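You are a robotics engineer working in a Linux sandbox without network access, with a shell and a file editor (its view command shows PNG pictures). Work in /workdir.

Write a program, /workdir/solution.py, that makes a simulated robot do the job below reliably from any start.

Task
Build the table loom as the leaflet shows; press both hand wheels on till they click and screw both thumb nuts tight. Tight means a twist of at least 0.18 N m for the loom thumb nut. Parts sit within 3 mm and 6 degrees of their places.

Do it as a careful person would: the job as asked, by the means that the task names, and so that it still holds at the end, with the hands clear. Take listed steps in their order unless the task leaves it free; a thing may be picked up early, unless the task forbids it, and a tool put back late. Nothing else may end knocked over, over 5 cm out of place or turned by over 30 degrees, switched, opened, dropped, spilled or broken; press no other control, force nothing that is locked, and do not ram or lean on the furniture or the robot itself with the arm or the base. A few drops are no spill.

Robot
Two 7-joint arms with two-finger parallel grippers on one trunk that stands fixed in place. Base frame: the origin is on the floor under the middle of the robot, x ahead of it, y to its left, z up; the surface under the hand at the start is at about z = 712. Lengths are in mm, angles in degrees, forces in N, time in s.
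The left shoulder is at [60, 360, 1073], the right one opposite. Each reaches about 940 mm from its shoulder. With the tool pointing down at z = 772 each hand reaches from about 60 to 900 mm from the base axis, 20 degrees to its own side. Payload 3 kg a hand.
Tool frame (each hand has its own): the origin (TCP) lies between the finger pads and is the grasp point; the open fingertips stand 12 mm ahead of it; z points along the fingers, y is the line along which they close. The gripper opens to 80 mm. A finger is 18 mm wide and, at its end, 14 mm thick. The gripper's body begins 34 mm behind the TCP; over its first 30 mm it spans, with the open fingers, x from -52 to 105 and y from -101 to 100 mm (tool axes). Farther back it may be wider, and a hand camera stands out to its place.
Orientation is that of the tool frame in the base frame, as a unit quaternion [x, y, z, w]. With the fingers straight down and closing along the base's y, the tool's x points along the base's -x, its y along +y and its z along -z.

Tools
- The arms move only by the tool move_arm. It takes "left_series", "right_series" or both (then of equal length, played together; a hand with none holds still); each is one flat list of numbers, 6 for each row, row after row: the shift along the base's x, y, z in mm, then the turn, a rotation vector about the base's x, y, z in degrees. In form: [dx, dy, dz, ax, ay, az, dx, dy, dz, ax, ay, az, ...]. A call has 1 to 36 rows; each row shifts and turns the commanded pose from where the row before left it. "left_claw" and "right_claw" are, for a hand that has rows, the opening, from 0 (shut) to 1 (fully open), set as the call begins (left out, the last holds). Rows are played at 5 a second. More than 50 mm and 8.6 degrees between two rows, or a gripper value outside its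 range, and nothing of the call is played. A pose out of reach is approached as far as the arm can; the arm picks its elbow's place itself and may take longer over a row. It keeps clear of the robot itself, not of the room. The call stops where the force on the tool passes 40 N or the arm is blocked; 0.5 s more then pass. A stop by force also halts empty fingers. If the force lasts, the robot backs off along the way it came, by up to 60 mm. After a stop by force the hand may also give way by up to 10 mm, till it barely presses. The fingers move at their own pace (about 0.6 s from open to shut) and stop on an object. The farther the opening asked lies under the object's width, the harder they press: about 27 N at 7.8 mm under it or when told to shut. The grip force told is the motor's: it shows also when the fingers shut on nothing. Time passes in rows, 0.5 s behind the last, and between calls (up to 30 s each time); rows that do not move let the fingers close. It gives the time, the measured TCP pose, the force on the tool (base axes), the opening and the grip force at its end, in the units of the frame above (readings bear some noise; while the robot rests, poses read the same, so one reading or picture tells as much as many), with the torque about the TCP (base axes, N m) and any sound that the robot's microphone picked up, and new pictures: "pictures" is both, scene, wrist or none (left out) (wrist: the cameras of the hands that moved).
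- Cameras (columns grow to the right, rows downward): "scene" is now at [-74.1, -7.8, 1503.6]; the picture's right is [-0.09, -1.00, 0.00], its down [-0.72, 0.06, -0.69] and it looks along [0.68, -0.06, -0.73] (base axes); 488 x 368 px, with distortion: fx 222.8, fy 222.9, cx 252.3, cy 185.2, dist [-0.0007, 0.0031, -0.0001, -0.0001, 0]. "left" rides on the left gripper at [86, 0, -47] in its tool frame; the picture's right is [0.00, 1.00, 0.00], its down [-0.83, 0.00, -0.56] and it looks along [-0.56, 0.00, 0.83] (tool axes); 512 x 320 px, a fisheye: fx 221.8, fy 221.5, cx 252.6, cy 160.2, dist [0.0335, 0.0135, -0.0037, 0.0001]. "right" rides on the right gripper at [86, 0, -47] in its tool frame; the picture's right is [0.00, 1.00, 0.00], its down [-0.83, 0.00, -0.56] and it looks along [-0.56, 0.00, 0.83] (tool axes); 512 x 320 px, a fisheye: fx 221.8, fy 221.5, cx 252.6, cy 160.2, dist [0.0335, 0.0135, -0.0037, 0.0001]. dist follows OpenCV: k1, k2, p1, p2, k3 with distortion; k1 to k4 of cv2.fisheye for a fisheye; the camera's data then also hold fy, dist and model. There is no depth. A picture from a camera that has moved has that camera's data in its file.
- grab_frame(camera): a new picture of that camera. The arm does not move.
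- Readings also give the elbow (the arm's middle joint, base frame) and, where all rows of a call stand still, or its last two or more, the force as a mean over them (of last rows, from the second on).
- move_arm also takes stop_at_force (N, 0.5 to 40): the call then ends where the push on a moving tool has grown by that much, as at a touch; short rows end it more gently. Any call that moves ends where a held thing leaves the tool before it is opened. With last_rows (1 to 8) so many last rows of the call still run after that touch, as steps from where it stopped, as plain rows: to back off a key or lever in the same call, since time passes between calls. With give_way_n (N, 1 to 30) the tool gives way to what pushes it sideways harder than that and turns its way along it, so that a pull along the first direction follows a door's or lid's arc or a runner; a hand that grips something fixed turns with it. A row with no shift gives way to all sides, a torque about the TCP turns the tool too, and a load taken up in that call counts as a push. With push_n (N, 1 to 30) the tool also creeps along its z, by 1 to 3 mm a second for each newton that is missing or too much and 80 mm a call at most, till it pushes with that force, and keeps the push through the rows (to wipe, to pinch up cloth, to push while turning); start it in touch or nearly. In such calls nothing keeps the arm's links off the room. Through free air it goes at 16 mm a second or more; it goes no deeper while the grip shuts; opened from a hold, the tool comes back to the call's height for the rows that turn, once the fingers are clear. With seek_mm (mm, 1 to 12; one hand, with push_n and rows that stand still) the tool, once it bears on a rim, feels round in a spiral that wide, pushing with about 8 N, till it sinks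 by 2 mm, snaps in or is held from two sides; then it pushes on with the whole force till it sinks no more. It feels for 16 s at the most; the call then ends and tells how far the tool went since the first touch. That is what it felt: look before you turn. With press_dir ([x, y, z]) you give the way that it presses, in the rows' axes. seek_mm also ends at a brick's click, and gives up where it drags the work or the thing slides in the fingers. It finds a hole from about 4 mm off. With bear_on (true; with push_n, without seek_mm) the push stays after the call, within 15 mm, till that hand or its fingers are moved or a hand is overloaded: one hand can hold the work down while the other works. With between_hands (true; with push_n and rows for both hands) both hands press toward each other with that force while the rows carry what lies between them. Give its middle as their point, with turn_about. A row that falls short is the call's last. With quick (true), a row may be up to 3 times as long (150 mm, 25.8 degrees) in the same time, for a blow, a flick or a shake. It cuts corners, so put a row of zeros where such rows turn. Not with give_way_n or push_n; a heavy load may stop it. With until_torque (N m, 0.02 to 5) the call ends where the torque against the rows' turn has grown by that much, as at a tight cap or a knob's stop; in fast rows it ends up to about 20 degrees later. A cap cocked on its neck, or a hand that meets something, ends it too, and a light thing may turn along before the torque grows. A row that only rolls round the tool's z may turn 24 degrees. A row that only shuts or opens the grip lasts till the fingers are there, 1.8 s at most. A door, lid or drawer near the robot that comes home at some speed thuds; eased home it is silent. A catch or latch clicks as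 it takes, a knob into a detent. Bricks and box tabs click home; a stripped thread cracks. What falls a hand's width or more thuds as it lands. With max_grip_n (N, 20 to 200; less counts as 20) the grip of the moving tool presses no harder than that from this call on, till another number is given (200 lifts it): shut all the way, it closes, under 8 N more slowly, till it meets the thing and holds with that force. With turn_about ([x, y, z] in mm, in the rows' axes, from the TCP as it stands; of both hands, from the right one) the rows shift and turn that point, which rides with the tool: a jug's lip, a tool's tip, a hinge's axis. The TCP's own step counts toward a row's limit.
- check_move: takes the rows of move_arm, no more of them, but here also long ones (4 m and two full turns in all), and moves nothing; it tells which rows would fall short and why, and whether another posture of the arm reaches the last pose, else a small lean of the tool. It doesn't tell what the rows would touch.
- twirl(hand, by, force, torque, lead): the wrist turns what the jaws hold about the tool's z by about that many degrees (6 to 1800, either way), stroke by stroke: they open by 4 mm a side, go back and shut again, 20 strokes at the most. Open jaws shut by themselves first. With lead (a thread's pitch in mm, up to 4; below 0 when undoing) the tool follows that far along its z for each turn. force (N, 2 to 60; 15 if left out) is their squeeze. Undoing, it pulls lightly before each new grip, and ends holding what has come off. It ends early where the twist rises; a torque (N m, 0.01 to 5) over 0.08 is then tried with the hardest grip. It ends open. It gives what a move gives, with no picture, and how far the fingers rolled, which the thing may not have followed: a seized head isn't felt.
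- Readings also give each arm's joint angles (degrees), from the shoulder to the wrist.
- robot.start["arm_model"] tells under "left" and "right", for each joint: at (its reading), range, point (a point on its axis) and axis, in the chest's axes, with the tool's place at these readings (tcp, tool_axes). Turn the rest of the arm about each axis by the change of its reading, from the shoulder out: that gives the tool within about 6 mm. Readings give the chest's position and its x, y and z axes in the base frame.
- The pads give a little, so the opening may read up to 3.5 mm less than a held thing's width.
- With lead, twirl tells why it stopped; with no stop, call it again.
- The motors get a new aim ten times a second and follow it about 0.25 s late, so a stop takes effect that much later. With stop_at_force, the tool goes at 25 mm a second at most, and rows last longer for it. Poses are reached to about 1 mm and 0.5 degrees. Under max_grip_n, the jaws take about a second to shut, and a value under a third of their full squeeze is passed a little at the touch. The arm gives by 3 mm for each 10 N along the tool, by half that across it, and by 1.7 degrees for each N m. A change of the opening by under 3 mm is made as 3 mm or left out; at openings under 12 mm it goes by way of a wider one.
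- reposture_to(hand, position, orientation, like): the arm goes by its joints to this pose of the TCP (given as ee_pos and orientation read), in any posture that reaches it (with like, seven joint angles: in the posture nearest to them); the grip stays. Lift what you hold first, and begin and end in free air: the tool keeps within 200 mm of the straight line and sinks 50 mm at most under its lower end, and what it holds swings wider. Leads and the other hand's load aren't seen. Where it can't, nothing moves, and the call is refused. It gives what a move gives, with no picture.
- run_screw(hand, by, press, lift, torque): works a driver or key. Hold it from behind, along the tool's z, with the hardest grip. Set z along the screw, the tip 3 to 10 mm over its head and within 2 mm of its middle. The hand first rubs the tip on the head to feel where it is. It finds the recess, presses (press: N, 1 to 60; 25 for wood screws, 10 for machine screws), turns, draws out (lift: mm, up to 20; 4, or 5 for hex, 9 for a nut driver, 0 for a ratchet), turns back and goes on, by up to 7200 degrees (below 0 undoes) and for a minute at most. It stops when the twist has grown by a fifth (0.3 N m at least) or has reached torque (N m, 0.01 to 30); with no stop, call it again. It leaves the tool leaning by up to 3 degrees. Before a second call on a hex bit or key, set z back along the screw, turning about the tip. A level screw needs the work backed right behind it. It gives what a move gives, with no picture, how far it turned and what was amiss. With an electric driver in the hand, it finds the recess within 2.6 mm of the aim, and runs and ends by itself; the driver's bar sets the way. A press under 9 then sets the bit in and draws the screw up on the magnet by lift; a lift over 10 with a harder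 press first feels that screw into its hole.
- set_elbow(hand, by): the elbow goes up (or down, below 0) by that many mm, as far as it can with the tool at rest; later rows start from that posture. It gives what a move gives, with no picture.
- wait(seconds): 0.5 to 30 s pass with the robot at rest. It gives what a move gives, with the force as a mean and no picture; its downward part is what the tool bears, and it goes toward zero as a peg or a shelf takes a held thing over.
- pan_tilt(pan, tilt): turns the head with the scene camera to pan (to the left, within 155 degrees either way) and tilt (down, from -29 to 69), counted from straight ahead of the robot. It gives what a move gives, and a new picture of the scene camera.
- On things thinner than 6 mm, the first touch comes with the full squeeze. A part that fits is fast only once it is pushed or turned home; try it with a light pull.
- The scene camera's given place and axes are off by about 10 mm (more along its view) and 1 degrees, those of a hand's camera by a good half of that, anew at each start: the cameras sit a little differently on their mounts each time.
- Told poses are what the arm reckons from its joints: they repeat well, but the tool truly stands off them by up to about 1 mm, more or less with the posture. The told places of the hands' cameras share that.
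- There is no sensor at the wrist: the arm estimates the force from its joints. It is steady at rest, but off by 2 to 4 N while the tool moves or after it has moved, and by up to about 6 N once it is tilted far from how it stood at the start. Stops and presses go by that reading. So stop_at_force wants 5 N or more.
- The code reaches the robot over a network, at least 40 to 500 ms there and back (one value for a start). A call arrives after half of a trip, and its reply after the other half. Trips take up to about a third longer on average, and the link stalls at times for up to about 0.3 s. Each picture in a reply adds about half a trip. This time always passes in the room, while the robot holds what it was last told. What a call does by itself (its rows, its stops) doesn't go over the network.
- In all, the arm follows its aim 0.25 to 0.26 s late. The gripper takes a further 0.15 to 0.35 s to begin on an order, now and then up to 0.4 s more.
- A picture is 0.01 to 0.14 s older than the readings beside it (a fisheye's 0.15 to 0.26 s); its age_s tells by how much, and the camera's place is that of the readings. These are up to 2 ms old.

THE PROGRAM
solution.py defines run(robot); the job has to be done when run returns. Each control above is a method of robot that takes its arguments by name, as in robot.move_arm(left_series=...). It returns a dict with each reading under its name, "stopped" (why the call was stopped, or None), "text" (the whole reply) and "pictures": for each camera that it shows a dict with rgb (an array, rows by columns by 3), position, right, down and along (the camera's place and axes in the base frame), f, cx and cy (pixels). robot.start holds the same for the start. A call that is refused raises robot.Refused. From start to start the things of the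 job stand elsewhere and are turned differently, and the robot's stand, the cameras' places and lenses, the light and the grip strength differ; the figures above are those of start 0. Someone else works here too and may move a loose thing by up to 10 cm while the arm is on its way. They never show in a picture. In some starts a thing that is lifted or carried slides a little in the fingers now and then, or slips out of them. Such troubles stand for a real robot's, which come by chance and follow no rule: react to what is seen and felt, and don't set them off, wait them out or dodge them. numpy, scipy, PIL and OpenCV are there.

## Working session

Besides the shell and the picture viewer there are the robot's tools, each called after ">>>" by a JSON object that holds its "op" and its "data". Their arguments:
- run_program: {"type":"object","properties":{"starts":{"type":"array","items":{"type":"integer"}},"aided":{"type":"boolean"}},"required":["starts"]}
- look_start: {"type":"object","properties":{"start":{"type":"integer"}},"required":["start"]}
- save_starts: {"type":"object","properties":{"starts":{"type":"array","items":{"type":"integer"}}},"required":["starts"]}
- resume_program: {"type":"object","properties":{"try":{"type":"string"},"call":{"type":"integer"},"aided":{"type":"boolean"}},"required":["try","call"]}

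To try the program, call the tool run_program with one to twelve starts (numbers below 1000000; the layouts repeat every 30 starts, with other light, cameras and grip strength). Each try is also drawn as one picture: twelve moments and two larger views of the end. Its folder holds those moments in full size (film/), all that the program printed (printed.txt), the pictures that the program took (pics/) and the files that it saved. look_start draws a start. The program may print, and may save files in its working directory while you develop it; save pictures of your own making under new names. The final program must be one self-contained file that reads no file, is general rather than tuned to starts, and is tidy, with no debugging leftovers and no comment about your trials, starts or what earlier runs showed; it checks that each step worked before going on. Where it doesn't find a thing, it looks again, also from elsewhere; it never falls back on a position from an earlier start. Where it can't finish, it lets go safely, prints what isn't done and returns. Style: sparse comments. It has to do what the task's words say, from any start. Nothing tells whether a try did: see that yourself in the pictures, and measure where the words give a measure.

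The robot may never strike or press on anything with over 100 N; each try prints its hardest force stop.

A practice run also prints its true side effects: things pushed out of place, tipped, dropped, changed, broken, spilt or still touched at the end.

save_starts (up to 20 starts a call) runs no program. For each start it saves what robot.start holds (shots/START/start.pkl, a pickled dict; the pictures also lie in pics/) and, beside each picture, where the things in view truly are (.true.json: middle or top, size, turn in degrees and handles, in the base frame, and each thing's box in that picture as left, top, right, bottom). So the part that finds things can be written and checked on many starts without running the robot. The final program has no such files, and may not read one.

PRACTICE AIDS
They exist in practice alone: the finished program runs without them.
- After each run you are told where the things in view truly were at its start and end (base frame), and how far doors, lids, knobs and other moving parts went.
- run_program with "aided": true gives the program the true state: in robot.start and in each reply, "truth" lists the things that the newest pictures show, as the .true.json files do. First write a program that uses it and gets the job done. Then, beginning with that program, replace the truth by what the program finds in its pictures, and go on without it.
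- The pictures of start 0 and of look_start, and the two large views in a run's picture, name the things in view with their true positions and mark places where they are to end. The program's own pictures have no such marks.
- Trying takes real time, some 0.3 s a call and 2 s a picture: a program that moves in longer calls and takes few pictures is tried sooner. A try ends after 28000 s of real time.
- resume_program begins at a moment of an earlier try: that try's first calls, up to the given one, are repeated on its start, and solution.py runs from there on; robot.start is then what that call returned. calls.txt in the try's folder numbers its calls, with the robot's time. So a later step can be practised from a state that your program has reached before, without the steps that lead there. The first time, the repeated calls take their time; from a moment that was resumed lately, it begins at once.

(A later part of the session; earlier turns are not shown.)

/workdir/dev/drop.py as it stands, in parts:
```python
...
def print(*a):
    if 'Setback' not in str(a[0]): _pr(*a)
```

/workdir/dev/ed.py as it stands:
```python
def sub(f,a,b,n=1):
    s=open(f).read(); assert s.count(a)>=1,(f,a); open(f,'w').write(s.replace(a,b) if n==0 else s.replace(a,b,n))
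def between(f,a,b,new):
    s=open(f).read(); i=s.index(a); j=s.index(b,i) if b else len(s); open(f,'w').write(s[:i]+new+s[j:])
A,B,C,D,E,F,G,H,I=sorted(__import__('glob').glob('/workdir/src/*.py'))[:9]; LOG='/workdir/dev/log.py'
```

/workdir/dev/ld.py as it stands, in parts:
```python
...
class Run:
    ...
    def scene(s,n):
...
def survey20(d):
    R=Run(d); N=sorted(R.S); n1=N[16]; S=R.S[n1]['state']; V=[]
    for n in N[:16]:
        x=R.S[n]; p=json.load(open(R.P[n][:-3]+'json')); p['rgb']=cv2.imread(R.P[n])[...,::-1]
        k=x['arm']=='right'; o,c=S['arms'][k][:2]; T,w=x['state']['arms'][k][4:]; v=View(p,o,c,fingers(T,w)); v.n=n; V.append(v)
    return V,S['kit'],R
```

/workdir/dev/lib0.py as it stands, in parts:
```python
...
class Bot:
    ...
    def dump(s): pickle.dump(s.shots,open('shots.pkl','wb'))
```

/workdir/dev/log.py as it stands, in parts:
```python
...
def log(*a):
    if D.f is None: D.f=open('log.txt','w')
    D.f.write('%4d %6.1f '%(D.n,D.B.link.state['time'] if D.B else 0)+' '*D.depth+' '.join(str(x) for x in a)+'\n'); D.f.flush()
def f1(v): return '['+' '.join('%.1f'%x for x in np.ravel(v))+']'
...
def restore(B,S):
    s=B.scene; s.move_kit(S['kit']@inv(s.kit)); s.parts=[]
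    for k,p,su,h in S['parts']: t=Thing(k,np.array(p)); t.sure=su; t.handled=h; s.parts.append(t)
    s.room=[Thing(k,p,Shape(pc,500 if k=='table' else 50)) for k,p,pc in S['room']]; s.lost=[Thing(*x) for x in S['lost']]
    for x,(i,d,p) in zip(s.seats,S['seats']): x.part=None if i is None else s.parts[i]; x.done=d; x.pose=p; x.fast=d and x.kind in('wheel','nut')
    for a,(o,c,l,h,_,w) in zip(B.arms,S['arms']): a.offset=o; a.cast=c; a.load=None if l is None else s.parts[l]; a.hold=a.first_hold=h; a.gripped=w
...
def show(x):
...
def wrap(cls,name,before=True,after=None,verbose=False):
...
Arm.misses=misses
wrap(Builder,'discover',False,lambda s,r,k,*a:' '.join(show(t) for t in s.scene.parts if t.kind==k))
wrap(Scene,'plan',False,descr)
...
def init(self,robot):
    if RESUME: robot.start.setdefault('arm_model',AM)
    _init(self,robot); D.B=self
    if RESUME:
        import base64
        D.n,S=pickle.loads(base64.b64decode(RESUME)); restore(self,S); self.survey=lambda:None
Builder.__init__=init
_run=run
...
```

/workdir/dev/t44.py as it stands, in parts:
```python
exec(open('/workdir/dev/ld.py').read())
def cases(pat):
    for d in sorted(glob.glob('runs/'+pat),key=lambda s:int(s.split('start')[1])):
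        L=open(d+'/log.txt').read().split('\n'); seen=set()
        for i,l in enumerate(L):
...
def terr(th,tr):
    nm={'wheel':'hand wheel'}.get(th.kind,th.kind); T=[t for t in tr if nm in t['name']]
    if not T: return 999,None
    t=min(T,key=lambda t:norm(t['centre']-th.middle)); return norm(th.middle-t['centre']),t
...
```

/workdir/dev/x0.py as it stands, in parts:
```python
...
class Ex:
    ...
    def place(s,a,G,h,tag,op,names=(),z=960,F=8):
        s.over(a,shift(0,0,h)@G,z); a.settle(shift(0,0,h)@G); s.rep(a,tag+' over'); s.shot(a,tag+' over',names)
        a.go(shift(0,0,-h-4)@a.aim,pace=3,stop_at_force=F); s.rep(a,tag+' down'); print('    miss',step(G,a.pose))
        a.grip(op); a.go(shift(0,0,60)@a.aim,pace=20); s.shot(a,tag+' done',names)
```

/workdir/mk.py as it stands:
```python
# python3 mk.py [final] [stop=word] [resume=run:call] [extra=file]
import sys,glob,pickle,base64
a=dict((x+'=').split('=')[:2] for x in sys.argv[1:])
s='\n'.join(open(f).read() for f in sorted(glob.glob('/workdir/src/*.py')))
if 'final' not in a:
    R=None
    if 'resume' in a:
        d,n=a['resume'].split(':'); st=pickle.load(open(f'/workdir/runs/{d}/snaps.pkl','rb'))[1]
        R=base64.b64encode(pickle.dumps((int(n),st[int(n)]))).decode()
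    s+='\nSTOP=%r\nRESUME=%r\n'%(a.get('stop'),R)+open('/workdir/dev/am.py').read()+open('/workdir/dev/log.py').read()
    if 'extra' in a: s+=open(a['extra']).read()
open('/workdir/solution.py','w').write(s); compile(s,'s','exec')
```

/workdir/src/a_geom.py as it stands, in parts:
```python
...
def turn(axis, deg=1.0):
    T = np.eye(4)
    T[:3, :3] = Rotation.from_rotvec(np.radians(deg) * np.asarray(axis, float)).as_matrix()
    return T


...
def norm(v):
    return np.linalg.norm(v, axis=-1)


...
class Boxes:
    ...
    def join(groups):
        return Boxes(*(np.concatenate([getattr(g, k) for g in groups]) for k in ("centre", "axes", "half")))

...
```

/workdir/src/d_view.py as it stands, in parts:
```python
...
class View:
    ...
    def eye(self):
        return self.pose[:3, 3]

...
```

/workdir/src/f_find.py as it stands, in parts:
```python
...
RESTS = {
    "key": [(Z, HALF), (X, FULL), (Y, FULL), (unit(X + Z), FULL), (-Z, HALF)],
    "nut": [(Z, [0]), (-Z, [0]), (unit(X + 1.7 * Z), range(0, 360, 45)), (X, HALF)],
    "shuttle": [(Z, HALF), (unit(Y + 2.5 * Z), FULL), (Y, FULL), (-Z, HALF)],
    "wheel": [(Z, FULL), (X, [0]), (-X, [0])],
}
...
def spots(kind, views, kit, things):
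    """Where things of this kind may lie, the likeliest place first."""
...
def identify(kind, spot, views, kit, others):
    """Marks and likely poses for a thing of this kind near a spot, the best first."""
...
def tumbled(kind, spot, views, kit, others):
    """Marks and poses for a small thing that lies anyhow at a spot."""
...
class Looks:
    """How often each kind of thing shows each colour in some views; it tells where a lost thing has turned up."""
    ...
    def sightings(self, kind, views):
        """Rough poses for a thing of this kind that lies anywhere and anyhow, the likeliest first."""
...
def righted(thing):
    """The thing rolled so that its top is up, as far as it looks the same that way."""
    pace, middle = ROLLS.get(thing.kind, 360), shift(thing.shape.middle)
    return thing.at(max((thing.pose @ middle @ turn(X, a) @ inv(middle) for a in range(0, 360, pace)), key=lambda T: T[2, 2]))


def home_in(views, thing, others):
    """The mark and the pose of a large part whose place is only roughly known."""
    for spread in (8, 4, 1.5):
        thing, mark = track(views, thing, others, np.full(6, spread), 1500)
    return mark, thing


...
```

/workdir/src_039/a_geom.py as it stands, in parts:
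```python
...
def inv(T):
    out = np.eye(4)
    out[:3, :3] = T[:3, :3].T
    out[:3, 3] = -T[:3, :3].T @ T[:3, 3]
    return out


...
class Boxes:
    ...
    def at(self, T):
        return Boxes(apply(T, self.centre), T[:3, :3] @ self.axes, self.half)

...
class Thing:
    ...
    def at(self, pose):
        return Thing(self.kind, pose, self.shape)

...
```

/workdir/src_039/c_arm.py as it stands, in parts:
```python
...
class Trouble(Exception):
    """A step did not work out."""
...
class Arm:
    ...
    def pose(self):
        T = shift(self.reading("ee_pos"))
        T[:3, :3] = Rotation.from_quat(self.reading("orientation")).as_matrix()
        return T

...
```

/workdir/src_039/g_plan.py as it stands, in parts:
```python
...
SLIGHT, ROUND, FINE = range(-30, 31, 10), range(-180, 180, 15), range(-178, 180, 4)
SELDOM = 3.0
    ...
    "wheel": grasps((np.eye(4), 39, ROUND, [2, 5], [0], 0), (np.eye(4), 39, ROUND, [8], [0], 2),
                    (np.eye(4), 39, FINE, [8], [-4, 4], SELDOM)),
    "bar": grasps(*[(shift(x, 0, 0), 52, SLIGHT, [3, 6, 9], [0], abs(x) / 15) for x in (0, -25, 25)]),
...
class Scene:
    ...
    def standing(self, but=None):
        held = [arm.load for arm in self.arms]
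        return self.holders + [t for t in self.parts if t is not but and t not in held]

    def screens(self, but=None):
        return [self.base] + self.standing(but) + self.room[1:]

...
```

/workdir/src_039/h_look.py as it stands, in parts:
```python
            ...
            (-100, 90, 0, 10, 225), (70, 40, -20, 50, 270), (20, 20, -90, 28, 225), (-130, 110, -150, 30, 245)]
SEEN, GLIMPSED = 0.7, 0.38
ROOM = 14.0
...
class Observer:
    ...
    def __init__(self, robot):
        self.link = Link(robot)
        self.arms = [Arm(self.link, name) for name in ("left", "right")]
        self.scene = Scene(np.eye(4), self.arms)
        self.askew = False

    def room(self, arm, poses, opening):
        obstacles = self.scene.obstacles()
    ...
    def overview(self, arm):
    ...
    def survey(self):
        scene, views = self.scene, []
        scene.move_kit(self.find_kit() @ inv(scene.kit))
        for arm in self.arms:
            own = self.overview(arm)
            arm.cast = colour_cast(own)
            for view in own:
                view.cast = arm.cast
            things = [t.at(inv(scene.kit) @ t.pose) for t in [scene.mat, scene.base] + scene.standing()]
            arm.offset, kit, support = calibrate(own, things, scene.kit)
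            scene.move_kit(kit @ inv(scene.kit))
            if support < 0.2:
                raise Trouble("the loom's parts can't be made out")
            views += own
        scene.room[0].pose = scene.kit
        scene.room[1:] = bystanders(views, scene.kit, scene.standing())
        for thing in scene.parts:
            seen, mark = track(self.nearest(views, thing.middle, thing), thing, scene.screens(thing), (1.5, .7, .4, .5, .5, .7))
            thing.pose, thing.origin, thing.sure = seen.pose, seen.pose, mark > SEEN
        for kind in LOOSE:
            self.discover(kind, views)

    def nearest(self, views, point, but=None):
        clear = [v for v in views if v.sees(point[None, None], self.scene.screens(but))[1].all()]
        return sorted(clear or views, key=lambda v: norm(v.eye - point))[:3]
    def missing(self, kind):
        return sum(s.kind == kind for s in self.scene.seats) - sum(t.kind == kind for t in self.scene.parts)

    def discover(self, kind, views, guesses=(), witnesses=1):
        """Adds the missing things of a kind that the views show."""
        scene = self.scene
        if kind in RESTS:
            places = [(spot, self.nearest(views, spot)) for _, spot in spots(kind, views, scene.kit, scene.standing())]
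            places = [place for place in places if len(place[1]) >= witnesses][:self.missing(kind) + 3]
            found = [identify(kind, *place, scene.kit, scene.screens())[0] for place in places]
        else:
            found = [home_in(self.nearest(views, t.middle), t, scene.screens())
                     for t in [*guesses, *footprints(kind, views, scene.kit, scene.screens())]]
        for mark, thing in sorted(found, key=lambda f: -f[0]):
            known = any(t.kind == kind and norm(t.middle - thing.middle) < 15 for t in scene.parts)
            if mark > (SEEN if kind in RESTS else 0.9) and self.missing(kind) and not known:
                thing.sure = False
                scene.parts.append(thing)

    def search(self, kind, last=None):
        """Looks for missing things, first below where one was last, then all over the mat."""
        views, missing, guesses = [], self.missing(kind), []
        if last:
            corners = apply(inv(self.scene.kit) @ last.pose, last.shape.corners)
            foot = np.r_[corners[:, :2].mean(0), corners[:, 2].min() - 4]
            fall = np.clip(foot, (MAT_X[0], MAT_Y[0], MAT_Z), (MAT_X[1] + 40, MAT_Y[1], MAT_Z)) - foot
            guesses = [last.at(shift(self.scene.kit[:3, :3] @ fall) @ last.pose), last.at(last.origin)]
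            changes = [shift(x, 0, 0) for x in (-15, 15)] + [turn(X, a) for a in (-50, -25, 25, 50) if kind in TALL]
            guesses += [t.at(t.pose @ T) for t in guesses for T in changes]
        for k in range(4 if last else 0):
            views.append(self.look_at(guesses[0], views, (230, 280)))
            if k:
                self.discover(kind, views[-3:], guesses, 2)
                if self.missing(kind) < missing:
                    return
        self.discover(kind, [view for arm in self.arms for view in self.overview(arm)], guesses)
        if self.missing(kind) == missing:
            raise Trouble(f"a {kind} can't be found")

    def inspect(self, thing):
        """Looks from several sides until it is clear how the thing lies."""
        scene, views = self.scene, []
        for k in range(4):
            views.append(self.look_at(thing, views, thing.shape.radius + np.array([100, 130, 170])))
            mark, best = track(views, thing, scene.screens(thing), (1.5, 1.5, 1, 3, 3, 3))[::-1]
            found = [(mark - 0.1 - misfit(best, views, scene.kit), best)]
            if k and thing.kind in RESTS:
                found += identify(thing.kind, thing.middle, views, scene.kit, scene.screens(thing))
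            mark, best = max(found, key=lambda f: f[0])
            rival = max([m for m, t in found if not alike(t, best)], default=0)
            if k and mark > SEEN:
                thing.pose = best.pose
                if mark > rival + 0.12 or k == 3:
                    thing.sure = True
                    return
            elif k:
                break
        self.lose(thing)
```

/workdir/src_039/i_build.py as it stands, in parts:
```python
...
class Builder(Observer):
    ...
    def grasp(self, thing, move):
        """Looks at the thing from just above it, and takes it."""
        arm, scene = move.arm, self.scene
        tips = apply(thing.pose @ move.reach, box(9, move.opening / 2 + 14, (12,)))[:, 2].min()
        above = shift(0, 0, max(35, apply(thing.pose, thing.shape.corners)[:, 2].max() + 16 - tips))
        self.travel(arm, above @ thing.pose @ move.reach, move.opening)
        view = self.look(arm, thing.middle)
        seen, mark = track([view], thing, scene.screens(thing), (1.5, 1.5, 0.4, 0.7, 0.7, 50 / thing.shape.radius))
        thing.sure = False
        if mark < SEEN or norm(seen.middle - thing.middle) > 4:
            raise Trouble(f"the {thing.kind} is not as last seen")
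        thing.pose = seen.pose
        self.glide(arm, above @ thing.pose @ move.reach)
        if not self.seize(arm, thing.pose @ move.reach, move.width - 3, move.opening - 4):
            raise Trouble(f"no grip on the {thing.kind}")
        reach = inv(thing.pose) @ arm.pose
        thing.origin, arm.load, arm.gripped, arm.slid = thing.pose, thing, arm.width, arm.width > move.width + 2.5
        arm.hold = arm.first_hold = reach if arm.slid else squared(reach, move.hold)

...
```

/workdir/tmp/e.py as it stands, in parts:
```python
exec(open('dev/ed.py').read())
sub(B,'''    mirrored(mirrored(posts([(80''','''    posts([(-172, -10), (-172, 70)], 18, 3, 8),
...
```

```bash
cd /workdir && cat > tmp/e1.py <<'EOF'
exec(open('dev/ed.py').read())
sub(H,'''        self.askew = False

    def room''','''        self.askew, self.looks = False, None

    def room''')
sub(H,'''            self.discover(kind, views)

    def nearest''','''            self.discover(kind, views)
        self.looks = Looks(views, scene)

    def nearest''')
between(H,'''        scene = self.scene
        if kind in RESTS:''','''    def search''','''        scene = self.scene
        sighted = self.looks.sightings(kind, views) if self.looks else []
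        if kind in RESTS:
            places = [(spot, self.nearest(views, spot)) for _, spot in spots(kind, views, scene.kit, scene.standing())]
            places = [place for place in places if len(place[1]) >= witnesses][:self.missing(kind) + 3]
            found = [identify(kind, *place, scene.kit, scene.screens())[0] for place in places]
            for t in sighted[:1] + [t for t in sighted if norm(t.middle - sighted[0].middle) > 15][:1]:
                found += tumbled(kind, t.middle, self.nearest(views, t.middle), scene.kit, scene.screens())
        else:
            sighted += [t.at(t.pose @ turn(Z, 180)) for t in sighted if kind == "beam"]
            found = [home_in(self.nearest(views, t.middle), t, scene.screens()) for t in [*guesses, *sighted]]
        for mark, thing in sorted(found, key=lambda f: -f[0]):
            known = any(t.kind == kind and norm(t.middle - thing.middle) < 15 for t in scene.parts)
            if mark > (SEEN if kind in RESTS else 0.85) and self.missing(kind) and not known:
                thing.pose, thing.sure = righted(thing), False
                scene.parts.append(thing)

''')
sub(F,'''    """The thing rolled so that its top is up, as far as it looks the same that way."""''','''    """The thing's pose rolled so that its top is up, as far as it looks the same that way."""''')
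sub(F,'''    return thing.at(max((thing.pose @ middle @ turn(X, a) @ inv(middle) for a in range(0, 360, pace)), key=lambda T: T[2, 2]))''','''    return max((thing.pose @ middle @ turn(X, a) @ inv(middle) for a in range(0, 360, pace)), key=lambda T: T[2, 2])''')
sub(H,'''                found += identify(thing.kind, thing.middle, views, scene.kit, scene.screens(thing))
''','''                found += identify(thing.kind, thing.middle, views, scene.kit, scene.screens(thing))
                if max(m for m, _ in found) < PLAIN:
                    found += tumbled(thing.kind, thing.middle, views, scene.kit, scene.screens(thing))
''')
sub(H,'SEEN, GLIMPSED = 0.7, 0.38','PLAIN, SEEN, GLIMPSED = 1.2, 0.7, 0.38')
sub(H,'''                thing.pose = best.pose
                if mark''','''                thing.pose = righted(best)
                if mark''')
sub(I,'''        if mark < SEEN or norm(seen.middle - thing.middle) > 4:
            raise Trouble(f"the {thing.kind} is not as last seen")
        thing.pose = seen.pose
''','''        # It may be hidden from here; when looks from elsewhere keep showing it in its place, they have to do.
        if mark > SEEN and norm(seen.middle - thing.middle) < 4:
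            thing.pose = seen.pose
        elif thing.setbacks < 3:
            raise Trouble(f"the {thing.kind} is not as last seen")
''')
sub(G,'''                    (np.eye(4), 39, FINE, [8], [-4, 4], SELDOM)),''','''                    (np.eye(4), 39, FINE, [8], [-4, 4], SELDOM),
                    *[(turn(X, spin), 39, ROUND, [5, 8], [0], SELDOM) for spin in range(20, 180, 20)]),''')
EOF
python3 tmp/e1.py; cat dev/ed.py; grep -h "identify\|inspect ->" runs/036_start*/log.txt | awk '{$1="";$2="";print}' | grep identify | sed 's/.*) \([a-z]*\)\[.*mark \([0-9.-]*\) .*/\1 \2/' | sort | awk '{a[$1]=a[$1]" "$2} END{for(k in a) print k, a[k]}' | cut -c1-900
```

```text
def sub(f,a,b,n=1):
    s=open(f).read(); assert s.count(a)>=1,(f,a); open(f,'w').write(s.replace(a,b) if n==0 else s.replace(a,b,n))
def between(f,a,b,new):
    s=open(f).read(); i=s.index(a); j=s.index(b,i) if b else len(s); open(f,'w').write(s[:i]+new+s[j:])
A,B,C,D,E,F,G,H,I=sorted(__import__('glob').glob('/workdir/src/*.py'))[:9]; LOG='/workdir/dev/log.py'
shuttle  0.86 0.98 1.09 1.18 1.27 1.28 1.35 1.37 1.39 1.40 1.61 1.65 1.68 1.70 1.70 1.73 1.73 1.74 1.74 1.77 1.79 1.79 1.82 1.84
wheel  -0.15 0.00 0.30 0.33 0.38 0.44 0.52 0.60 0.61 0.65 0.78 0.86 0.87 1.16 1.59 1.68 1.72 1.73 1.75 1.76 1.76 1.77 1.77 1.80 1.81 1.82 1.95
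nut  0.56 0.58 0.59 0.59 0.59 0.65 0.65 0.67 0.71 0.73 0.75 0.75 0.75 0.77 0.79 0.80 0.80 0.84 0.89 0.95 1.24 1.30 1.31 1.32 1.34 1.34 1.37 1.37 1.40 1.41 1.45 1.45 1.49 1.50 1.50 1.50 1.52 1.52 1.56 1.56 1.57 1.57 1.58 1.59 1.59 1.59 1.60 1.60 1.60 1.61 1.62 1.62 1.62 1.62 1.62 1.62 1.65 1.66 1.66 1.66 1.66 1.69 1.69 1.75 1.75 1.75 1.76 1.77 1.78
key  0.17 0.34 0.35 0.35 0.36 0.38 0.39 0.39 0.40 0.40 0.40 0.41 0.41 0.42 0.42 0.43 0.43 0.43 0.43 0.43 0.44 0.44 0.45 0.45 0.45 0.46 0.46 0.46 0.46 0.47 0.48 0.48 0.48 0.49 0.49 0.50 0.50 0.51 0.52 0.53 0.55 0.55 1.05 1.05 1.06 1.07 1.12 1.17 1.19 1.20 1.23 1.23 1.24 1.24 1.24 1.24 1.25 1.26 1.26 1.27 1.27 1.27 1.27 1.27 1.28 1.29 1.29 1.29 1.31 1.31 1.31 1.31 1.32 1.32 1.34 1.34 1.34 1.34 1.36 1.36 1.36 1.36 1.36 1.36 1.36 1.38 1.38 1.39 1.40 1.40 1.40 1.41 1.41 1.41 1.43 1.43 1.44 1.45 1.46 1.46 1.46 1.46 1.46 1.47 1.47 1.48 1.48 1.49 1.49 1.49 1.50 1.51 1.51 1.51 1.51 1.52 1.53 1.53 1.53 1.55 1.56 1.57 1.57 1.58 1.58 1.59 1.60 1.62 1.62 1.63 1.65 1.65 1.65 1.68 1.69 1.69 1.71 1.72 1.72 1.77 1.81 1.81 1.85
```

```bash
cd /workdir && cat > tmp/e1.py <<'EOF'
exec(open('dev/ed.py').read())
between(H,'''    def discover(''','''    def search''','''    def candidates(self, kind, views, guesses=(), witnesses=1):
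        """Marks and poses for further things of a kind that the views may show."""
        scene = self.scene
        sighted = self.looks.sightings(kind, views) if self.looks else []
        if kind not in RESTS:
            sighted += [t.at(t.pose @ turn(Z, 180)) for t in sighted if kind == "beam"]
            return [home_in(self.nearest(views, t.middle), t, scene.screens()) for t in [*guesses, *sighted]]
        places = [(spot, self.nearest(views, spot)) for _, spot in spots(kind, views, scene.kit, scene.standing())]
        places = [place for place in places if len(place[1]) >= witnesses][:self.missing(kind) + 3]
        found = [identify(kind, *place, scene.kit, scene.screens())[0] for place in places]
        for t in sighted[:1] + [t for t in sighted if norm(t.middle - sighted[0].middle) > 15][:1]:
            if len(near := self.nearest(views, t.middle)) >= witnesses:
                found += tumbled(kind, t.middle, near, scene.kit, scene.screens())
        return found

    def adopt(self, found, least):
        """Adds the best of the finds to the scene, as far as things are missing; gives whether there was one."""
        parts, count = self.scene.parts, len(self.scene.parts)
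        for mark, thing in sorted(found, key=lambda f: -f[0]):
            known = any(t.kind == thing.kind and norm(t.middle - thing.middle) < 15 for t in parts)
            if mark > least and self.missing(thing.kind) and not known:
                thing.pose, thing.sure = righted(thing), False
                parts.append(thing)
        return len(parts) > count

''')
sub(H,'''            self.discover(kind, views)
''','''            self.adopt(self.candidates(kind, views), LIKELY)
''')
sub(H,'PLAIN, SEEN, GLIMPSED = 1.2, 0.7, 0.38','PLAIN, LIKELY, SEEN, GLIMPSED = 1.15, 0.8, 0.7, 0.38')
sub(H,'views, missing, guesses = [], self.missing(kind), []','views, found, guesses = [], [], []')
between(H,'''                self.discover(kind, views[-3:]''','''            raise Trouble(f"a {kind} can't''','''                found += self.candidates(kind, views[-3:], guesses, 2)
                if self.adopt(found, PLAIN):
                    return
        views = [view for arm in self.arms for view in self.overview(arm)]
        if not self.adopt(found + self.candidates(kind, views, guesses), LIKELY):
''')
sub(LOG,'''wrap(Builder,'discover',False,lambda s,r,k,*a:' '.join(show(t) for t in s.scene.parts if t.kind==k))''',
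'''wrap(Builder,'adopt',False,lambda s,r,f,l:str(r)+' '+' '.join('%.2f'%m+show(t) for m,t in sorted(f,key=lambda f:-f[0])[:4]))
_tu=tumbled
def tumbled(kind,spot,views,*a):
    D.quiet+=1
    try: r=_tu(kind,spot,views,*a)
    finally: D.quiet-=1
    m,t=max(r,key=lambda f:f[0]); log('tumbled',show(views),show(t),'mark %.2f'%m,'up',f1(t.pose[2,:3]),terr(t)); return r''')
sub(LOG,'''restore(self,S); self.survey=lambda:None''','''restore(self,S); self.survey=lambda:None
        self.looks=Looks([],self.scene); i,v=S['share']; self.looks.share.ravel()[i]=v''')
sub('mk.py','''        R=base64''','''        import os,numpy as np
        fn=f'/workdir/tmp/share_{d}.pkl'
        if not os.path.exists(fn): os.system(f'python3 /workdir/dev/share.py {d}')
        st[int(n)]['share']=pickle.load(open(fn,'rb'))
        R=base64''')
open('dev/share.py','w').write('''exec(open('/workdir/dev/ld.py').read())
d=sys.argv[1]; V0,K,R=survey20(d); s0=R.scene(sorted(R.S)[16]); sh=Looks(V0,s0).share.ravel(); i=np.nonzero(sh>2e-6)[0].astype(np.int32)
pickle.dump((i,sh[i].astype(np.float32)),open(f'tmp/share_{d}.pkl','wb')); print(len(i))
''')
EOF
python3 tmp/e1.py; python3 dev/share.py 038_start1; python3 mk.py; sed -n '/def search/,$p' src/h_look.py
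```

```text
86885
    def search(self, kind, last=None):
        """Looks for missing things, first below where one was last, then all over the mat."""
        views, found, guesses = [], [], []
        if last:
            corners = apply(inv(self.scene.kit) @ last.pose, last.shape.corners)
            foot = np.r_[corners[:, :2].mean(0), corners[:, 2].min() - 4]
            fall = np.clip(foot, (MAT_X[0], MAT_Y[0], MAT_Z), (MAT_X[1] + 40, MAT_Y[1], MAT_Z)) - foot
            guesses = [last.at(shift(self.scene.kit[:3, :3] @ fall) @ last.pose), last.at(last.origin)]
            changes = [shift(x, 0, 0) for x in (-15, 15)] + [turn(X, a) for a in (-50, -25, 25, 50) if kind in TALL]
            guesses += [t.at(t.pose @ T) for t in guesses for T in changes]
        for k in range(4 if last else 0):
            views.append(self.look_at(guesses[0], views, (230, 280)))
            if k:
                found += self.candidates(kind, views[-3:], guesses, 2)
                if self.adopt(found, PLAIN):
                    return
        views = [view for arm in self.arms for view in self.overview(arm)]
        if not self.adopt(found + self.candidates(kind, views, guesses), LIKELY):
            raise Trouble(f"a {kind} can't be found")

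    def inspect(self, thing):
        """Looks from several sides until it is clear how the thing lies."""
        scene, views = self.scene, []
        for k in range(4):
            views.append(self.look_at(thing, views, thing.shape.radius + np.array([100, 130, 170])))
            mark, best = track(views, thing, scene.screens(thing), (1.5, 1.5, 1, 3, 3, 3))[::-1]
            found = [(mark - 0.1 - misfit(best, views, scene.kit), best)]
            if k and thing.kind in RESTS:
                found += identify(thing.kind, thing.middle, views, scene.kit, scene.screens(thing))
                if max(m for m, _ in found) < PLAIN:
                    found += tumbled(thing.kind, thing.middle, views, scene.kit, scene.screens(thing))
            mark, best = max(found, key=lambda f: f[0])
            rival = max([m for m, t in found if not alike(t, best)], default=0)
            if k and mark > SEEN:
                thing.pose = righted(best)
                if mark > rival + 0.12 or k == 3:
                    thing.sure = True
                    return
            elif k:
                break
        self.lose(thing)
```

```bash
cd /workdir && sed -i 's/self.adopt(self.candidates(kind, views), LIKELY)/self.adopt(self.candidates(kind, views), SEEN)/' src/h_look.py && python3 mk.py
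```

```text
(no output)
```

>>> {"op": "run_program", "data": {"starts": [215,221], "aided": true}}

```text
start 215: the program ran to its end; ended at 1444 s after 730 calls; force stops 0; side effects: none; picture: runs/040_start215/film.png
truly, at the start (base frame, mm): loom side middle [665.0, 235.0, 784.0], turned 0.0 degrees; loom side middle [665.0, 175.0, 784.0], turned 0.0 degrees; loom beam middle [727.0, -284.0, 731.0], turned -90.0 degrees; loom rod middle [735.0, -404.0, 726.0], turned -90.0 degrees; blue heddle middle [740.0, 115.0, 757.0], turned -90.0 degrees; loom beam middle [727.0, -344.0, 731.0], turned -90.0 degrees; loom rod middle [735.0, -454.0, 726.0], turned -90.0 degrees; yellow heddle middle [740.0, 60.0, 757.0], turned -90.0 degrees; bearing key middle [596.0, 284.0, 725.0], turned 0.0 degrees; bearing key middle [501.0, 41.0, 725.0], turned -78.0 degrees; bearing key middle [689.0, 146.0, 731.0], turned -178.0 degrees; bearing key middle [835.0, 35.0, 725.0], turned 106.0 degrees; loom top bar middle [543.0, -80.0, 731.0], turned 0.0 degrees; loom shuttle middle [508.0, -210.0, 726.0], turned 40.0 degrees; loom hand wheel middle [580.0, -284.0, 738.0], turned -90.0 degrees; loom thumb nut middle [605.0, -430.0, 724.0], turned -90.0 degrees
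truly, at the end (base frame, mm): loom side middle [776.0, -111.0, 788.0], turned 90.0 degrees; loom side middle [656.0, -111.0, 788.0], turned 90.0 degrees; loom beam middle [708.0, -11.0, 762.0], turned -90.0 degrees; loom rod middle [717.0, -49.0, 774.0], turned -90.0 degrees; blue heddle middle [717.0, -94.0, 791.0], turned -90.0 degrees; loom beam middle [709.0, -211.0, 762.0], turned -90.0 degrees; loom rod middle [717.0, -172.0, 774.0], turned -90.0 degrees; yellow heddle middle [716.0, -127.0, 791.0], turned -90.0 degrees; bearing key middle [656.0, -11.0, 783.0], turned -90.0 degrees; bearing key middle [656.0, -211.0, 783.0], turned -90.0 degrees; bearing key middle [776.0, -11.0, 783.0], turned 90.0 degrees; bearing key middle [776.0, -211.0, 783.0], turned -90.0 degrees; loom top bar middle [716.0, -111.0, 839.0], turned -90.0 degrees; loom shuttle middle [718.0, -110.0, 847.0], turned 90.0 degrees; loom hand wheel middle [634.0, -11.0, 762.0], turned -90.0 degrees; loom thumb nut middle [656.0, -111.0, 850.0], turned -22.0 degrees
Setback: the key is not as last seen.
Setback: the key is not as last seen.
The far nut bears about 0.25 N m after 6.00 turns.
The near nut bears about 0.22 N m after 6.01 turns.
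The loom is built.

start 221: the program ran to its end; ended at 1517 s after 817 calls; force stops 0; side effects: none; picture: runs/040_start221/film.png
truly, at the start (base frame, mm): loom side middle [665.0, 235.0, 784.0], turned 0.0 degrees; loom side middle [665.0, 175.0, 784.0], turned 0.0 degrees; loom beam middle [727.0, -285.0, 731.0], turned -90.0 degrees; loom rod middle [735.0, -405.0, 726.0], turned -90.0 degrees; blue heddle middle [740.0, 115.0, 757.0], turned -90.0 degrees; loom beam middle [727.0, -345.0, 731.0], turned -90.0 degrees; loom rod middle [735.0, -455.0, 726.0], turned -90.0 degrees; yellow heddle middle [740.0, 60.0, 757.0], turned -90.0 degrees; bearing key middle [834.0, -22.0, 725.0], turned 1.0 degrees; bearing key middle [576.0, 114.0, 727.0], turned 109.0 degrees; bearing key middle [637.0, 133.0, 731.0], turned -139.0 degrees; bearing key middle [603.0, 20.0, 731.0], turned 105.0 degrees; loom top bar middle [543.0, -80.0, 731.0], turned 0.0 degrees; loom shuttle middle [534.0, -224.0, 726.0], turned -174.0 degrees; loom hand wheel middle [580.0, -284.0, 738.0], turned -90.0 degrees; loom thumb nut middle [515.0, -326.0, 724.0], turned 148.0 degrees
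truly, at the end (base frame, mm): loom side middle [777.0, -110.0, 788.0], turned 90.0 degrees; loom side middle [658.0, -110.0, 788.0], turned 90.0 degrees; loom beam middle [711.0, -10.0, 762.0], turned -90.0 degrees; loom rod middle [718.0, -49.0, 774.0], turned -90.0 degrees; blue heddle middle [718.0, -94.0, 791.0], turned -90.0 degrees; loom beam middle [710.0, -210.0, 762.0], turned -90.0 degrees; loom rod middle [717.0, -172.0, 774.0], turned -90.0 degrees; yellow heddle middle [718.0, -126.0, 791.0], turned -90.0 degrees; bearing key middle [777.0, -10.0, 783.0], turned -90.0 degrees; bearing key middle [657.0, -10.0, 783.0], turned -90.0 degrees; bearing key middle [657.0, -210.0, 783.0], turned -90.0 degrees; bearing key middle [777.0, -210.0, 783.0], turned -90.0 degrees; loom top bar middle [717.0, -110.0, 839.0], turned -90.0 degrees; loom shuttle middle [718.0, -111.0, 847.0], turned 90.0 degrees; loom hand wheel middle [637.0, -10.0, 762.0], turned -90.0 degrees; loom thumb nut middle [777.0, -110.0, 850.0], turned 126.0 degrees
Setback: the side does not go in.
Setback: lost the bar.
The far nut bears about 0.50 N m after 6.00 turns.
The near nut bears about 0.41 N m after 5.97 turns.
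The loom is built.
```

```bash
cd /workdir; N=14 W=170 ./S 040; grep -n "adopt\|search\|inspect ->" runs/040_start221/log.txt | cut -c1-220 | head -30
```

```text
== 040_start215  730 1444.0 END cpu 105
167 !! TROUBLE the key is not as last seen
176 !! TROUBLE the key is not as last seen
300 shows_seated -> False !!
350 shows_seated -> False !!
380 straighten
== 040_start221  817 1516.6 END cpu 180
91 lower -> False miss[-0.1 1.4 3.5 0 0.2 -0.2] !!
100 lower -> False miss[0.1 0.4 3.6 0.2 0 0] !!
109 lower -> False miss[1.0 0.4 3.7 -0.3 -0.1 -0.2] !!
115 hook -> touched !!
122 lower -> False miss[-0.5 -0.4 12.8 0.5 0.3 -0.1] !!
124 !! misses left [-0.2 -0.1 0.1 -3.3 -0.3 0.2] [24.4 53.0 18.7 74.5 -14.7 51.5 -45.2]
129 hook -> touched !!
131 gauge side v131 marks 0.82 0.97 0.98 [0 -0.7 5.6 0.1 0 -0.1] MOVED SLID TRUE err[-0.5 -0.1 1.1] yaw 90.3/90 tilt 2.9/3
131 lower -> False miss[-0.2 -1.8 6.6 -2.9 0.3 0.2] !!
132 !! TROUBLE the side does not go in
136 gauge side v136 marks 1.46 1.59 1.58 [-0.4 0.2 2.3 -0.2 -0.4 0] MOVED SLID TRUE err[0.6 0.7 1.9] yaw 179.6/0 tilt 0.4/0
138 gauge side v138 marks 1.60 1.60 1.59 [0 -0.1 -0.1 0 0 0] MOVED SLID TRUE err[0.6 0.3 2.1] yaw 179.7/0 tilt 0.5/1
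142 straighten
416 straighten
23:  34   61.5  adopt -> True 1.66key[-113.4 131.1 -1.1] 1.42key[-79.4 243.3 -0.8] 1.36key[117.0 89.4 -7.0] 1.26key[-140.1 224.8 -4.4]
26:  34   61.5  adopt -> True 1.65nut[-93.2 -338.3 -7.6] 1.55nut[-200.4 -216.1 -7.7]
28:  34   61.5  adopt -> True 1.34shuttle[-181.4 -114.2 -5.7]
36:  38   88.9 inspect -> key[-112.0 129.9 -0.8] up[0.0 -0.0 1.0]TRUE err[0.7 -0.5 1.0] yaw 105.2/105 tilt 0.0/0
43:  45  105.6 inspect -> key[118.8 88.3 -6.6] up[0.0 0.0 1.0]TRUE err[-0.0 -0.2 1.1] yaw 1.5/1 tilt 0.0/0
66:  71  180.9 inspect -> key[-138.9 224.2 -5.0] up[-0.0 1.0 -0.0]TRUE err[-0.2 0.3 1.0] yaw 108.7/109 tilt 90.0/90
155: 147  313.8  inspect -> side[-48.9 285.5 52.7] up[0.0 -0.0 1.0]TRUE err[-0.4 0.5 1.7] yaw 179.7/0 tilt 0.2/0
249: 235  461.4  inspect -> key[-77.8 243.0 -0.7] up[0.0 -0.0 1.0]TRUE err[0.9 -0.2 1.0] yaw 40.7/41 tilt 0.0/0
557: 522  933.3 search bar bar[-172.6 31.1 143.9]
570: 526  939.3  adopt -> True 1.83bar[-171.4 29.4 -1.3] 1.44bar[-171.5 29.3 -1.3] 1.44bar[-171.5 29.3 -1.3] 1.44bar[-171.5 29.3 -1.3]
582: 544  969.5  inspect -> bar[-171.3 29.6 -1.4] up[-0.0 0.0 1.0]TRUE err[0.6 -0.4 0.9] yaw 91.7/2 tilt 0.5/0
610: 570 1011.3  inspect -> nut[-200.1 -216.5 -7.1] up[0.0 -0.0 1.0]TRUE err[0.3 -0.5 1.6] yaw 178.1/148 tilt 0.0/0
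718: 665 1225.1  inspect -> nut[-93.4 -337.9 -7.2] up[0.0 0.0 1.0]
824: 760 1440.7  inspect -> shuttle[-181.4 -114.1 -5.4] up[0.0 -0.0 1.0]TRUE err[-0.1 -0.4 1.4] yaw 95.7/6 tilt 0.0/0
```

```bash
cd /workdir && W=200 ./L 040_start221 76 131 | grep -v " kit \|track" | head -60
```

```text
77 . l [666.1 175.2 824.4] F [-1.3 -2.6 0.6] w 28.2 
79 . l [665.5 174.9 849.7] F [0.3 -1.1 -3.0] w 11.5 
79 put left [-60.0 0 0] [0 0 17.0]
83 gauge side v83 marks 0.93 0.95 0.89 [1.6 0.2 0.1 0 0.5 0.1]   TRUE err[0.2 1.4 4.2] yaw 89.9/90 tilt 0.8/1
85 gauge side v85 marks 0.95 0.95 0.88 [-0.2 0.2 0 0 0 0.1]   TRUE err[-0.5 0.8 4.9] yaw 89.8/90 tilt 0.1/0
86 . l [654.0 -106.2 847.8] F [-1.9 -1.4 -1.8] w 11.5 
87 . l [654.5 -106.3 838.9] F [-0.6 -2.2 1.7] w 11.5 
88 . l [654.5 -102.4 839.1] F [-1.6 -4.6 0.6] w 11.5 
89 . l [654.7 -108.4 832.4] F [-1.4 -0.4 -0.9] w 11.5 
89 hook -> free
90 . l [654.5 -108.3 832.2] F [-0.3 -0.8 -0.2] w 11.5 touch
91 . l [654.6 -108.3 832.2] F [-0.8 -0.8 0.8] w 11.5 touch
91 lower -> False miss[-0.1 1.4 3.5 0 0.2 -0.2] !!
92 . l [654.6 -109.4 846.0] F [-0.3 -1.4 -2.9] w 11.5 
93 gauge side v93 marks 0.91 0.93 0.85 [0.2 -0.3 0 0.1 0.2 0]   TRUE err[-0.1 1.2 4.8] yaw 89.9/90 tilt 0.3/0
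95 . l [653.8 -113.4 847.4] F [-1.2 0.1 -1.1] w 11.5 
96 . l [654.6 -112.9 838.6] F [-1.3 -1.3 0.2] w 11.5 
97 . l [655.1 -115.4 839.0] F [-2.3 4.6 4.2] w 11.5 
98 . l [655.0 -109.5 833.2] F [-0.9 1.1 0.8] w 11.5 
98 hook -> free
99 . l [654.6 -109.6 832.3] F [-2.2 -0.7 1.0] w 11.5 touch
100 . l [654.6 -109.6 832.3] F [-1.7 -1.1 0.1] w 11.5 touch
100 lower -> False miss[0.1 0.4 3.6 0.2 0 0] !!
101 . l [654.2 -109.8 845.3] F [-1.1 -1.1 -1.4] w 11.5 
102 gauge side v102 marks 0.94 0.95 0.88 [0.6 -0.2 0.1 0.2 0.2 -0.1]   TRUE err[-0.4 1.1 5.0] yaw 90.0/90 tilt 0.3/0
104 . l [652.1 -106.6 846.7] F [-0.6 -1.8 0.2] w 11.8 
105 . l [652.5 -106.6 839.4] F [-0.6 -2.2 3.5] w 11.5 
106 . l [652.6 -102.8 838.8] F [1.0 -4.0 1.6] w 11.5 
107 . l [652.4 -108.4 832.9] F [0.4 -0.8 -0.7] w 11.5 
107 hook -> free
108 . l [653.3 -108.8 832.3] F [0 -1.2 -0.7] w 11.5 touch
109 . l [653.2 -108.8 832.3] F [0.5 -1.0 0.2] w 11.5 touch
109 lower -> False miss[1.0 0.4 3.7 -0.3 -0.1 -0.2] !!
110 . l [652.0 -109.4 845.0] F [-0.7 -1.8 -1.7] w 11.5 
112 gauge side v112 marks 0.84 0.87 0.85 [0.8 0.4 -0.3 -0.3 0.4 0]   TRUE err[-0.2 1.1 4.3] yaw 89.8/90 tilt 0.4/1
114 . l [656.4 -113.2 846.7] F [-1.8 -0.5 -0.1] w 11.5 
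115 . l [656.8 -113.7 846.5] F [-0.7 1.1 0.3] w 11.5 touch
115 hook -> touched !!
116 . l [656.0 -112.4 843.5] F [-0.7 -1.1 -1.4] w 11.5 touch
117 gauge side v117 marks 0.86 0.87 0.91 [0 -0.2 0 0.2 0 0]   TRUE err[0.3 0.9 4.5] yaw 89.8/90 tilt 2.3/2
118 . l [656.0 -111.7 842.0] F [0.3 0.9 1.7] w 11.5 touch
119 gauge side v119 marks 0.82 0.84 0.88 [-0.4 -0.3 0.1 0.1 -0.2 -0.1]   TRUE err[0.2 0.8 4.8] yaw 89.5/90 tilt 1.2/1
120 . l [656.5 -110.8 841.4] F [-0.9 1.7 1.3] w 11.8 touch
121 gauge side v121 marks 0.82 0.84 0.86 [0.1 -0.4 0 0.1 0.2 0]   TRUE err[0.4 1.3 4.2] yaw 89.9/90 tilt 0.9/1
122 . l [656.0 -110.8 841.4] F [-1.3 2.9 1.5] w 11.8 touch
122 lower -> False miss[-0.5 -0.4 12.8 0.5 0.3 -0.1] !!
123 . l [655.4 -110.3 845.1] F [-0.6 -0.3 -1.8] w 11.5 
124 !! misses left [-0.2 -0.1 0.1 -3.3 -0.3 0.2] [24.4 53.0 18.7 74.5 -14.7 51.5 -45.2]
126 gauge side v126 marks 0.85 0.88 0.74 [1.3 0.5 -0.1 0 0.6 0]   TRUE err[0.4 1.0 4.9] yaw 89.7/90 tilt 0.8/1
128 . l [653.7 -108.4 847.5] F [0.1 0.6 -2.1] w 11.5 
129 . l [654.5 -108.9 840.8] F [-1.1 0 1.4] w 11.5 touch
129 hook -> touched !!
130 . l [654.7 -108.6 840.8] F [0 -0.3 0] w 11.5 touch
131 gauge side v131 marks 0.82 0.97 0.98 [0 -0.7 5.6 0.1 0 -0.1] MOVED SLID TRUE err[-0.5 -0.1 1.1] yaw 90.3/90 tilt 2.9/3
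131 lower -> False miss[-0.2 -1.8 6.6 -2.9 0.3 0.2] !!
```

```bash
cd /workdir && ls runs/039_start221 runs/039_start221/pics | head -20; ls runs/039_start221/pics | wc -l; sed -n '1,400p' runs/039_start221/calls.txt | cut -c1-100 | awk '{print $1,$2,$3}' | head -5; cat dev/pics.py
```

```text
runs/039_start221:
calls.txt
film
film.png
pics
printed.txt
solution.py

runs/039_start221/pics:
000_left.json
000_left.png
000_right.json
000_right.png
000_scene.json
000_scene.png
004_left.json
004_left.png
006_left.json
006_left.png
009_left.json
244
1 3.2 s
2 5.2 s
3 5.3 s
4 8.9 s
5 9.1 s
import cv2,glob,numpy as np,sys,os
d=sys.argv[1]; ims=[]; sc=float(os.environ.get('SC',1)); C=int(os.environ.get('C',3))
for n in sys.argv[2].split(','):
    p=glob.glob(f'/workdir/runs/{d}/pics/{int(n):03d}_*.png')[0]; im=cv2.imread(p)[::-1,::-1]
    im=np.ascontiguousarray((255*(im/255.)**.7).astype(np.uint8))
    if 'BOX' in os.environ:
        x0,y0,x1,y1=map(int,os.environ['BOX'].split(',')); im=im[y0:y1,x0:x1]
    im=cv2.resize(im,None,fx=sc,fy=sc,interpolation=cv2.INTER_CUBIC); cv2.putText(im,os.path.basename(p)[:-4],(5,20),0,.6,(0,255,255),2); ims.append(im)
while len(ims)%C: ims.append(ims[0]*0)
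cv2.imwrite('/workdir/tmp/a.png',np.vstack([np.hstack(ims[i:i+C]) for i in range(0,len(ims),C)]))
```

```bash
cd /workdir && grep -n "left the\|thud" runs/039_start221/calls.txt | cut -c1-200 | head; sed -n '236,262p' runs/039_start221/calls.txt | cut -c1-120; ls runs/039_start221/pics/*.png | sed 's/.*\///;s/.png//' | tr '\n' ' '
```

```text
236 569.0 s grab_frame
237 570.4 s move_arm
238 570.6 s grab_frame
239 571.6 s move_arm
240 574.2 s move_arm
241 575.8 s move_arm
242 577.4 s move_arm
243 577.6 s grab_frame
244 595.4 s move_arm
245 598.4 s move_arm
246 599.6 s move_arm
247 599.8 s grab_frame
248 601.2 s move_arm
249 606.4 s move_arm
250 607.6 s move_arm
251 607.8 s grab_frame
252 632.9 s move_arm
253 636.1 s move_arm
254 637.8 s move_arm
255 637.9 s grab_frame
256 638.9 s move_arm
257 641.2 s move_arm
258 642.4 s move_arm
259 644.1 s move_arm
260 645.4 s move_arm
261 653.3 s move_arm
262 654.2 s move_arm
000_left 000_right 000_scene 004_left 006_left 009_left 011_left 014_left 016_left 019_left 021_left 025_right 028_right 031_right 033_right 035_right 038_right 040_right 043_right 046_right 048_right 053_right 057_right 062_right 071_right 074_right 078_right 083_left 087_left 091_left 096_left 101_left 106_left 115_left 117_left 127_left 132_left 136_left 141_left 150_left 152_left 162_right 170_right 172_right 180_left 189_left 200_right 208_right 211_right 220_right 224_right 233_right 235_right 239_right 243_right 251_right 253_right 257_right 261_left 270_left 272_left 277_left 282_left 286_left 291_left 301_left 303_left 307_right 313_right 320_left 322_left 325_left 333_left 335_left 344_right 353_right 355_right 359_right 362_right 369_right 371_right 377_right 381_right 385_left 388_left 392_left 394_left 398_left 401_left 405_left 407_left 411_left 413_left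 418_left 420_left 424_left 426_left 431_left 433_left 437_left 439_left 443_left 446_left 450_left 452_left 456_left 458_left 462_left 465_left 469_left 471_left 475_left 477_left 481_left 484_left 488_left 490_left 494_left 496_left 500_left 503_left 507_left 
```

View /workdir/runs/039_start221/film.png

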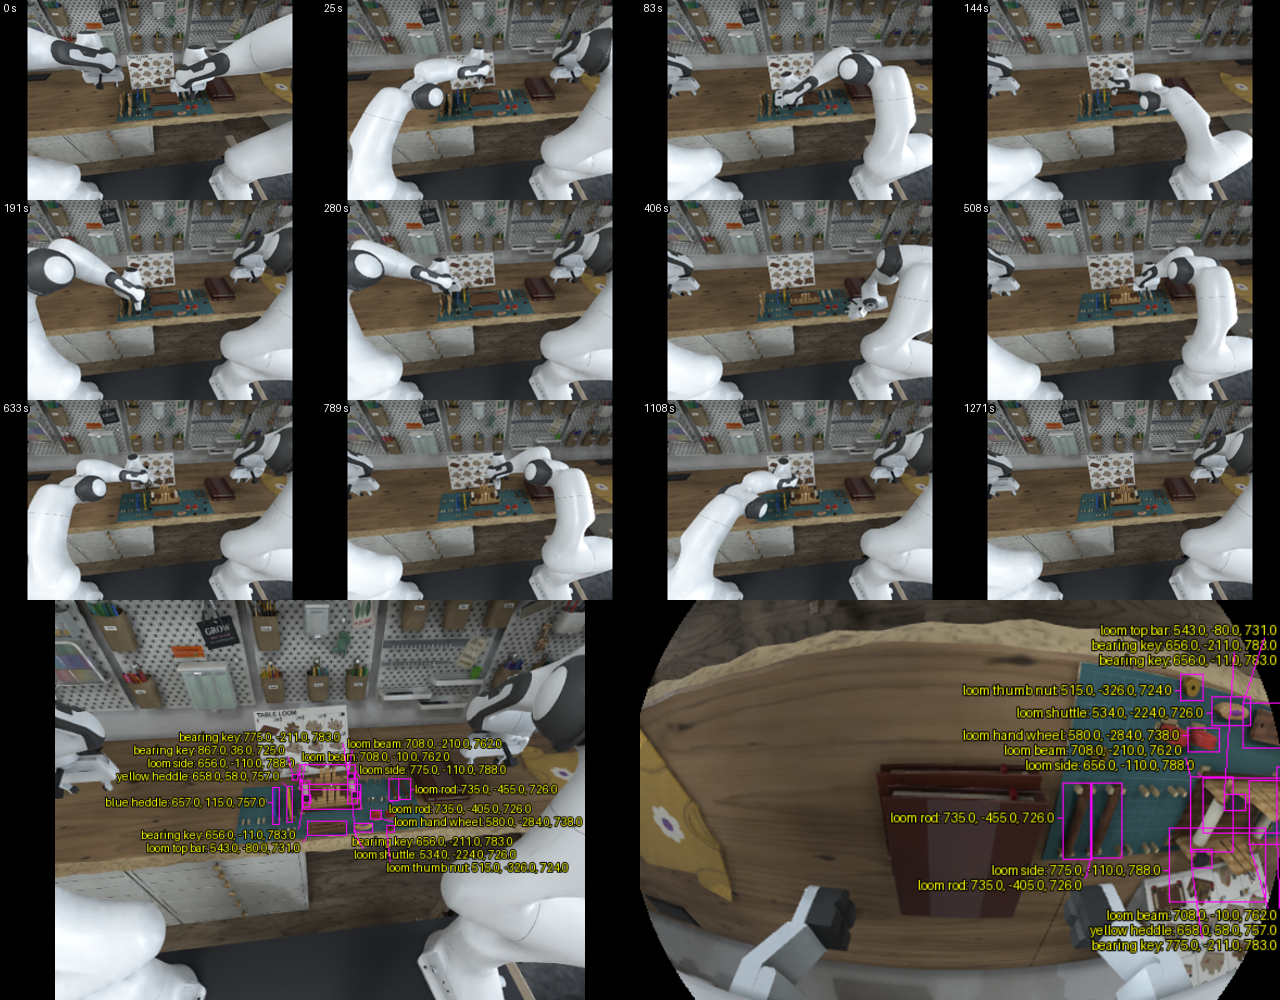

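```bash
cd /workdir && SC=0.8 C=3 python3 dev/pics.py 039_start221 57,62,71,74,78,83,87,91,96,385,388,392
```

```text
(no output)
```

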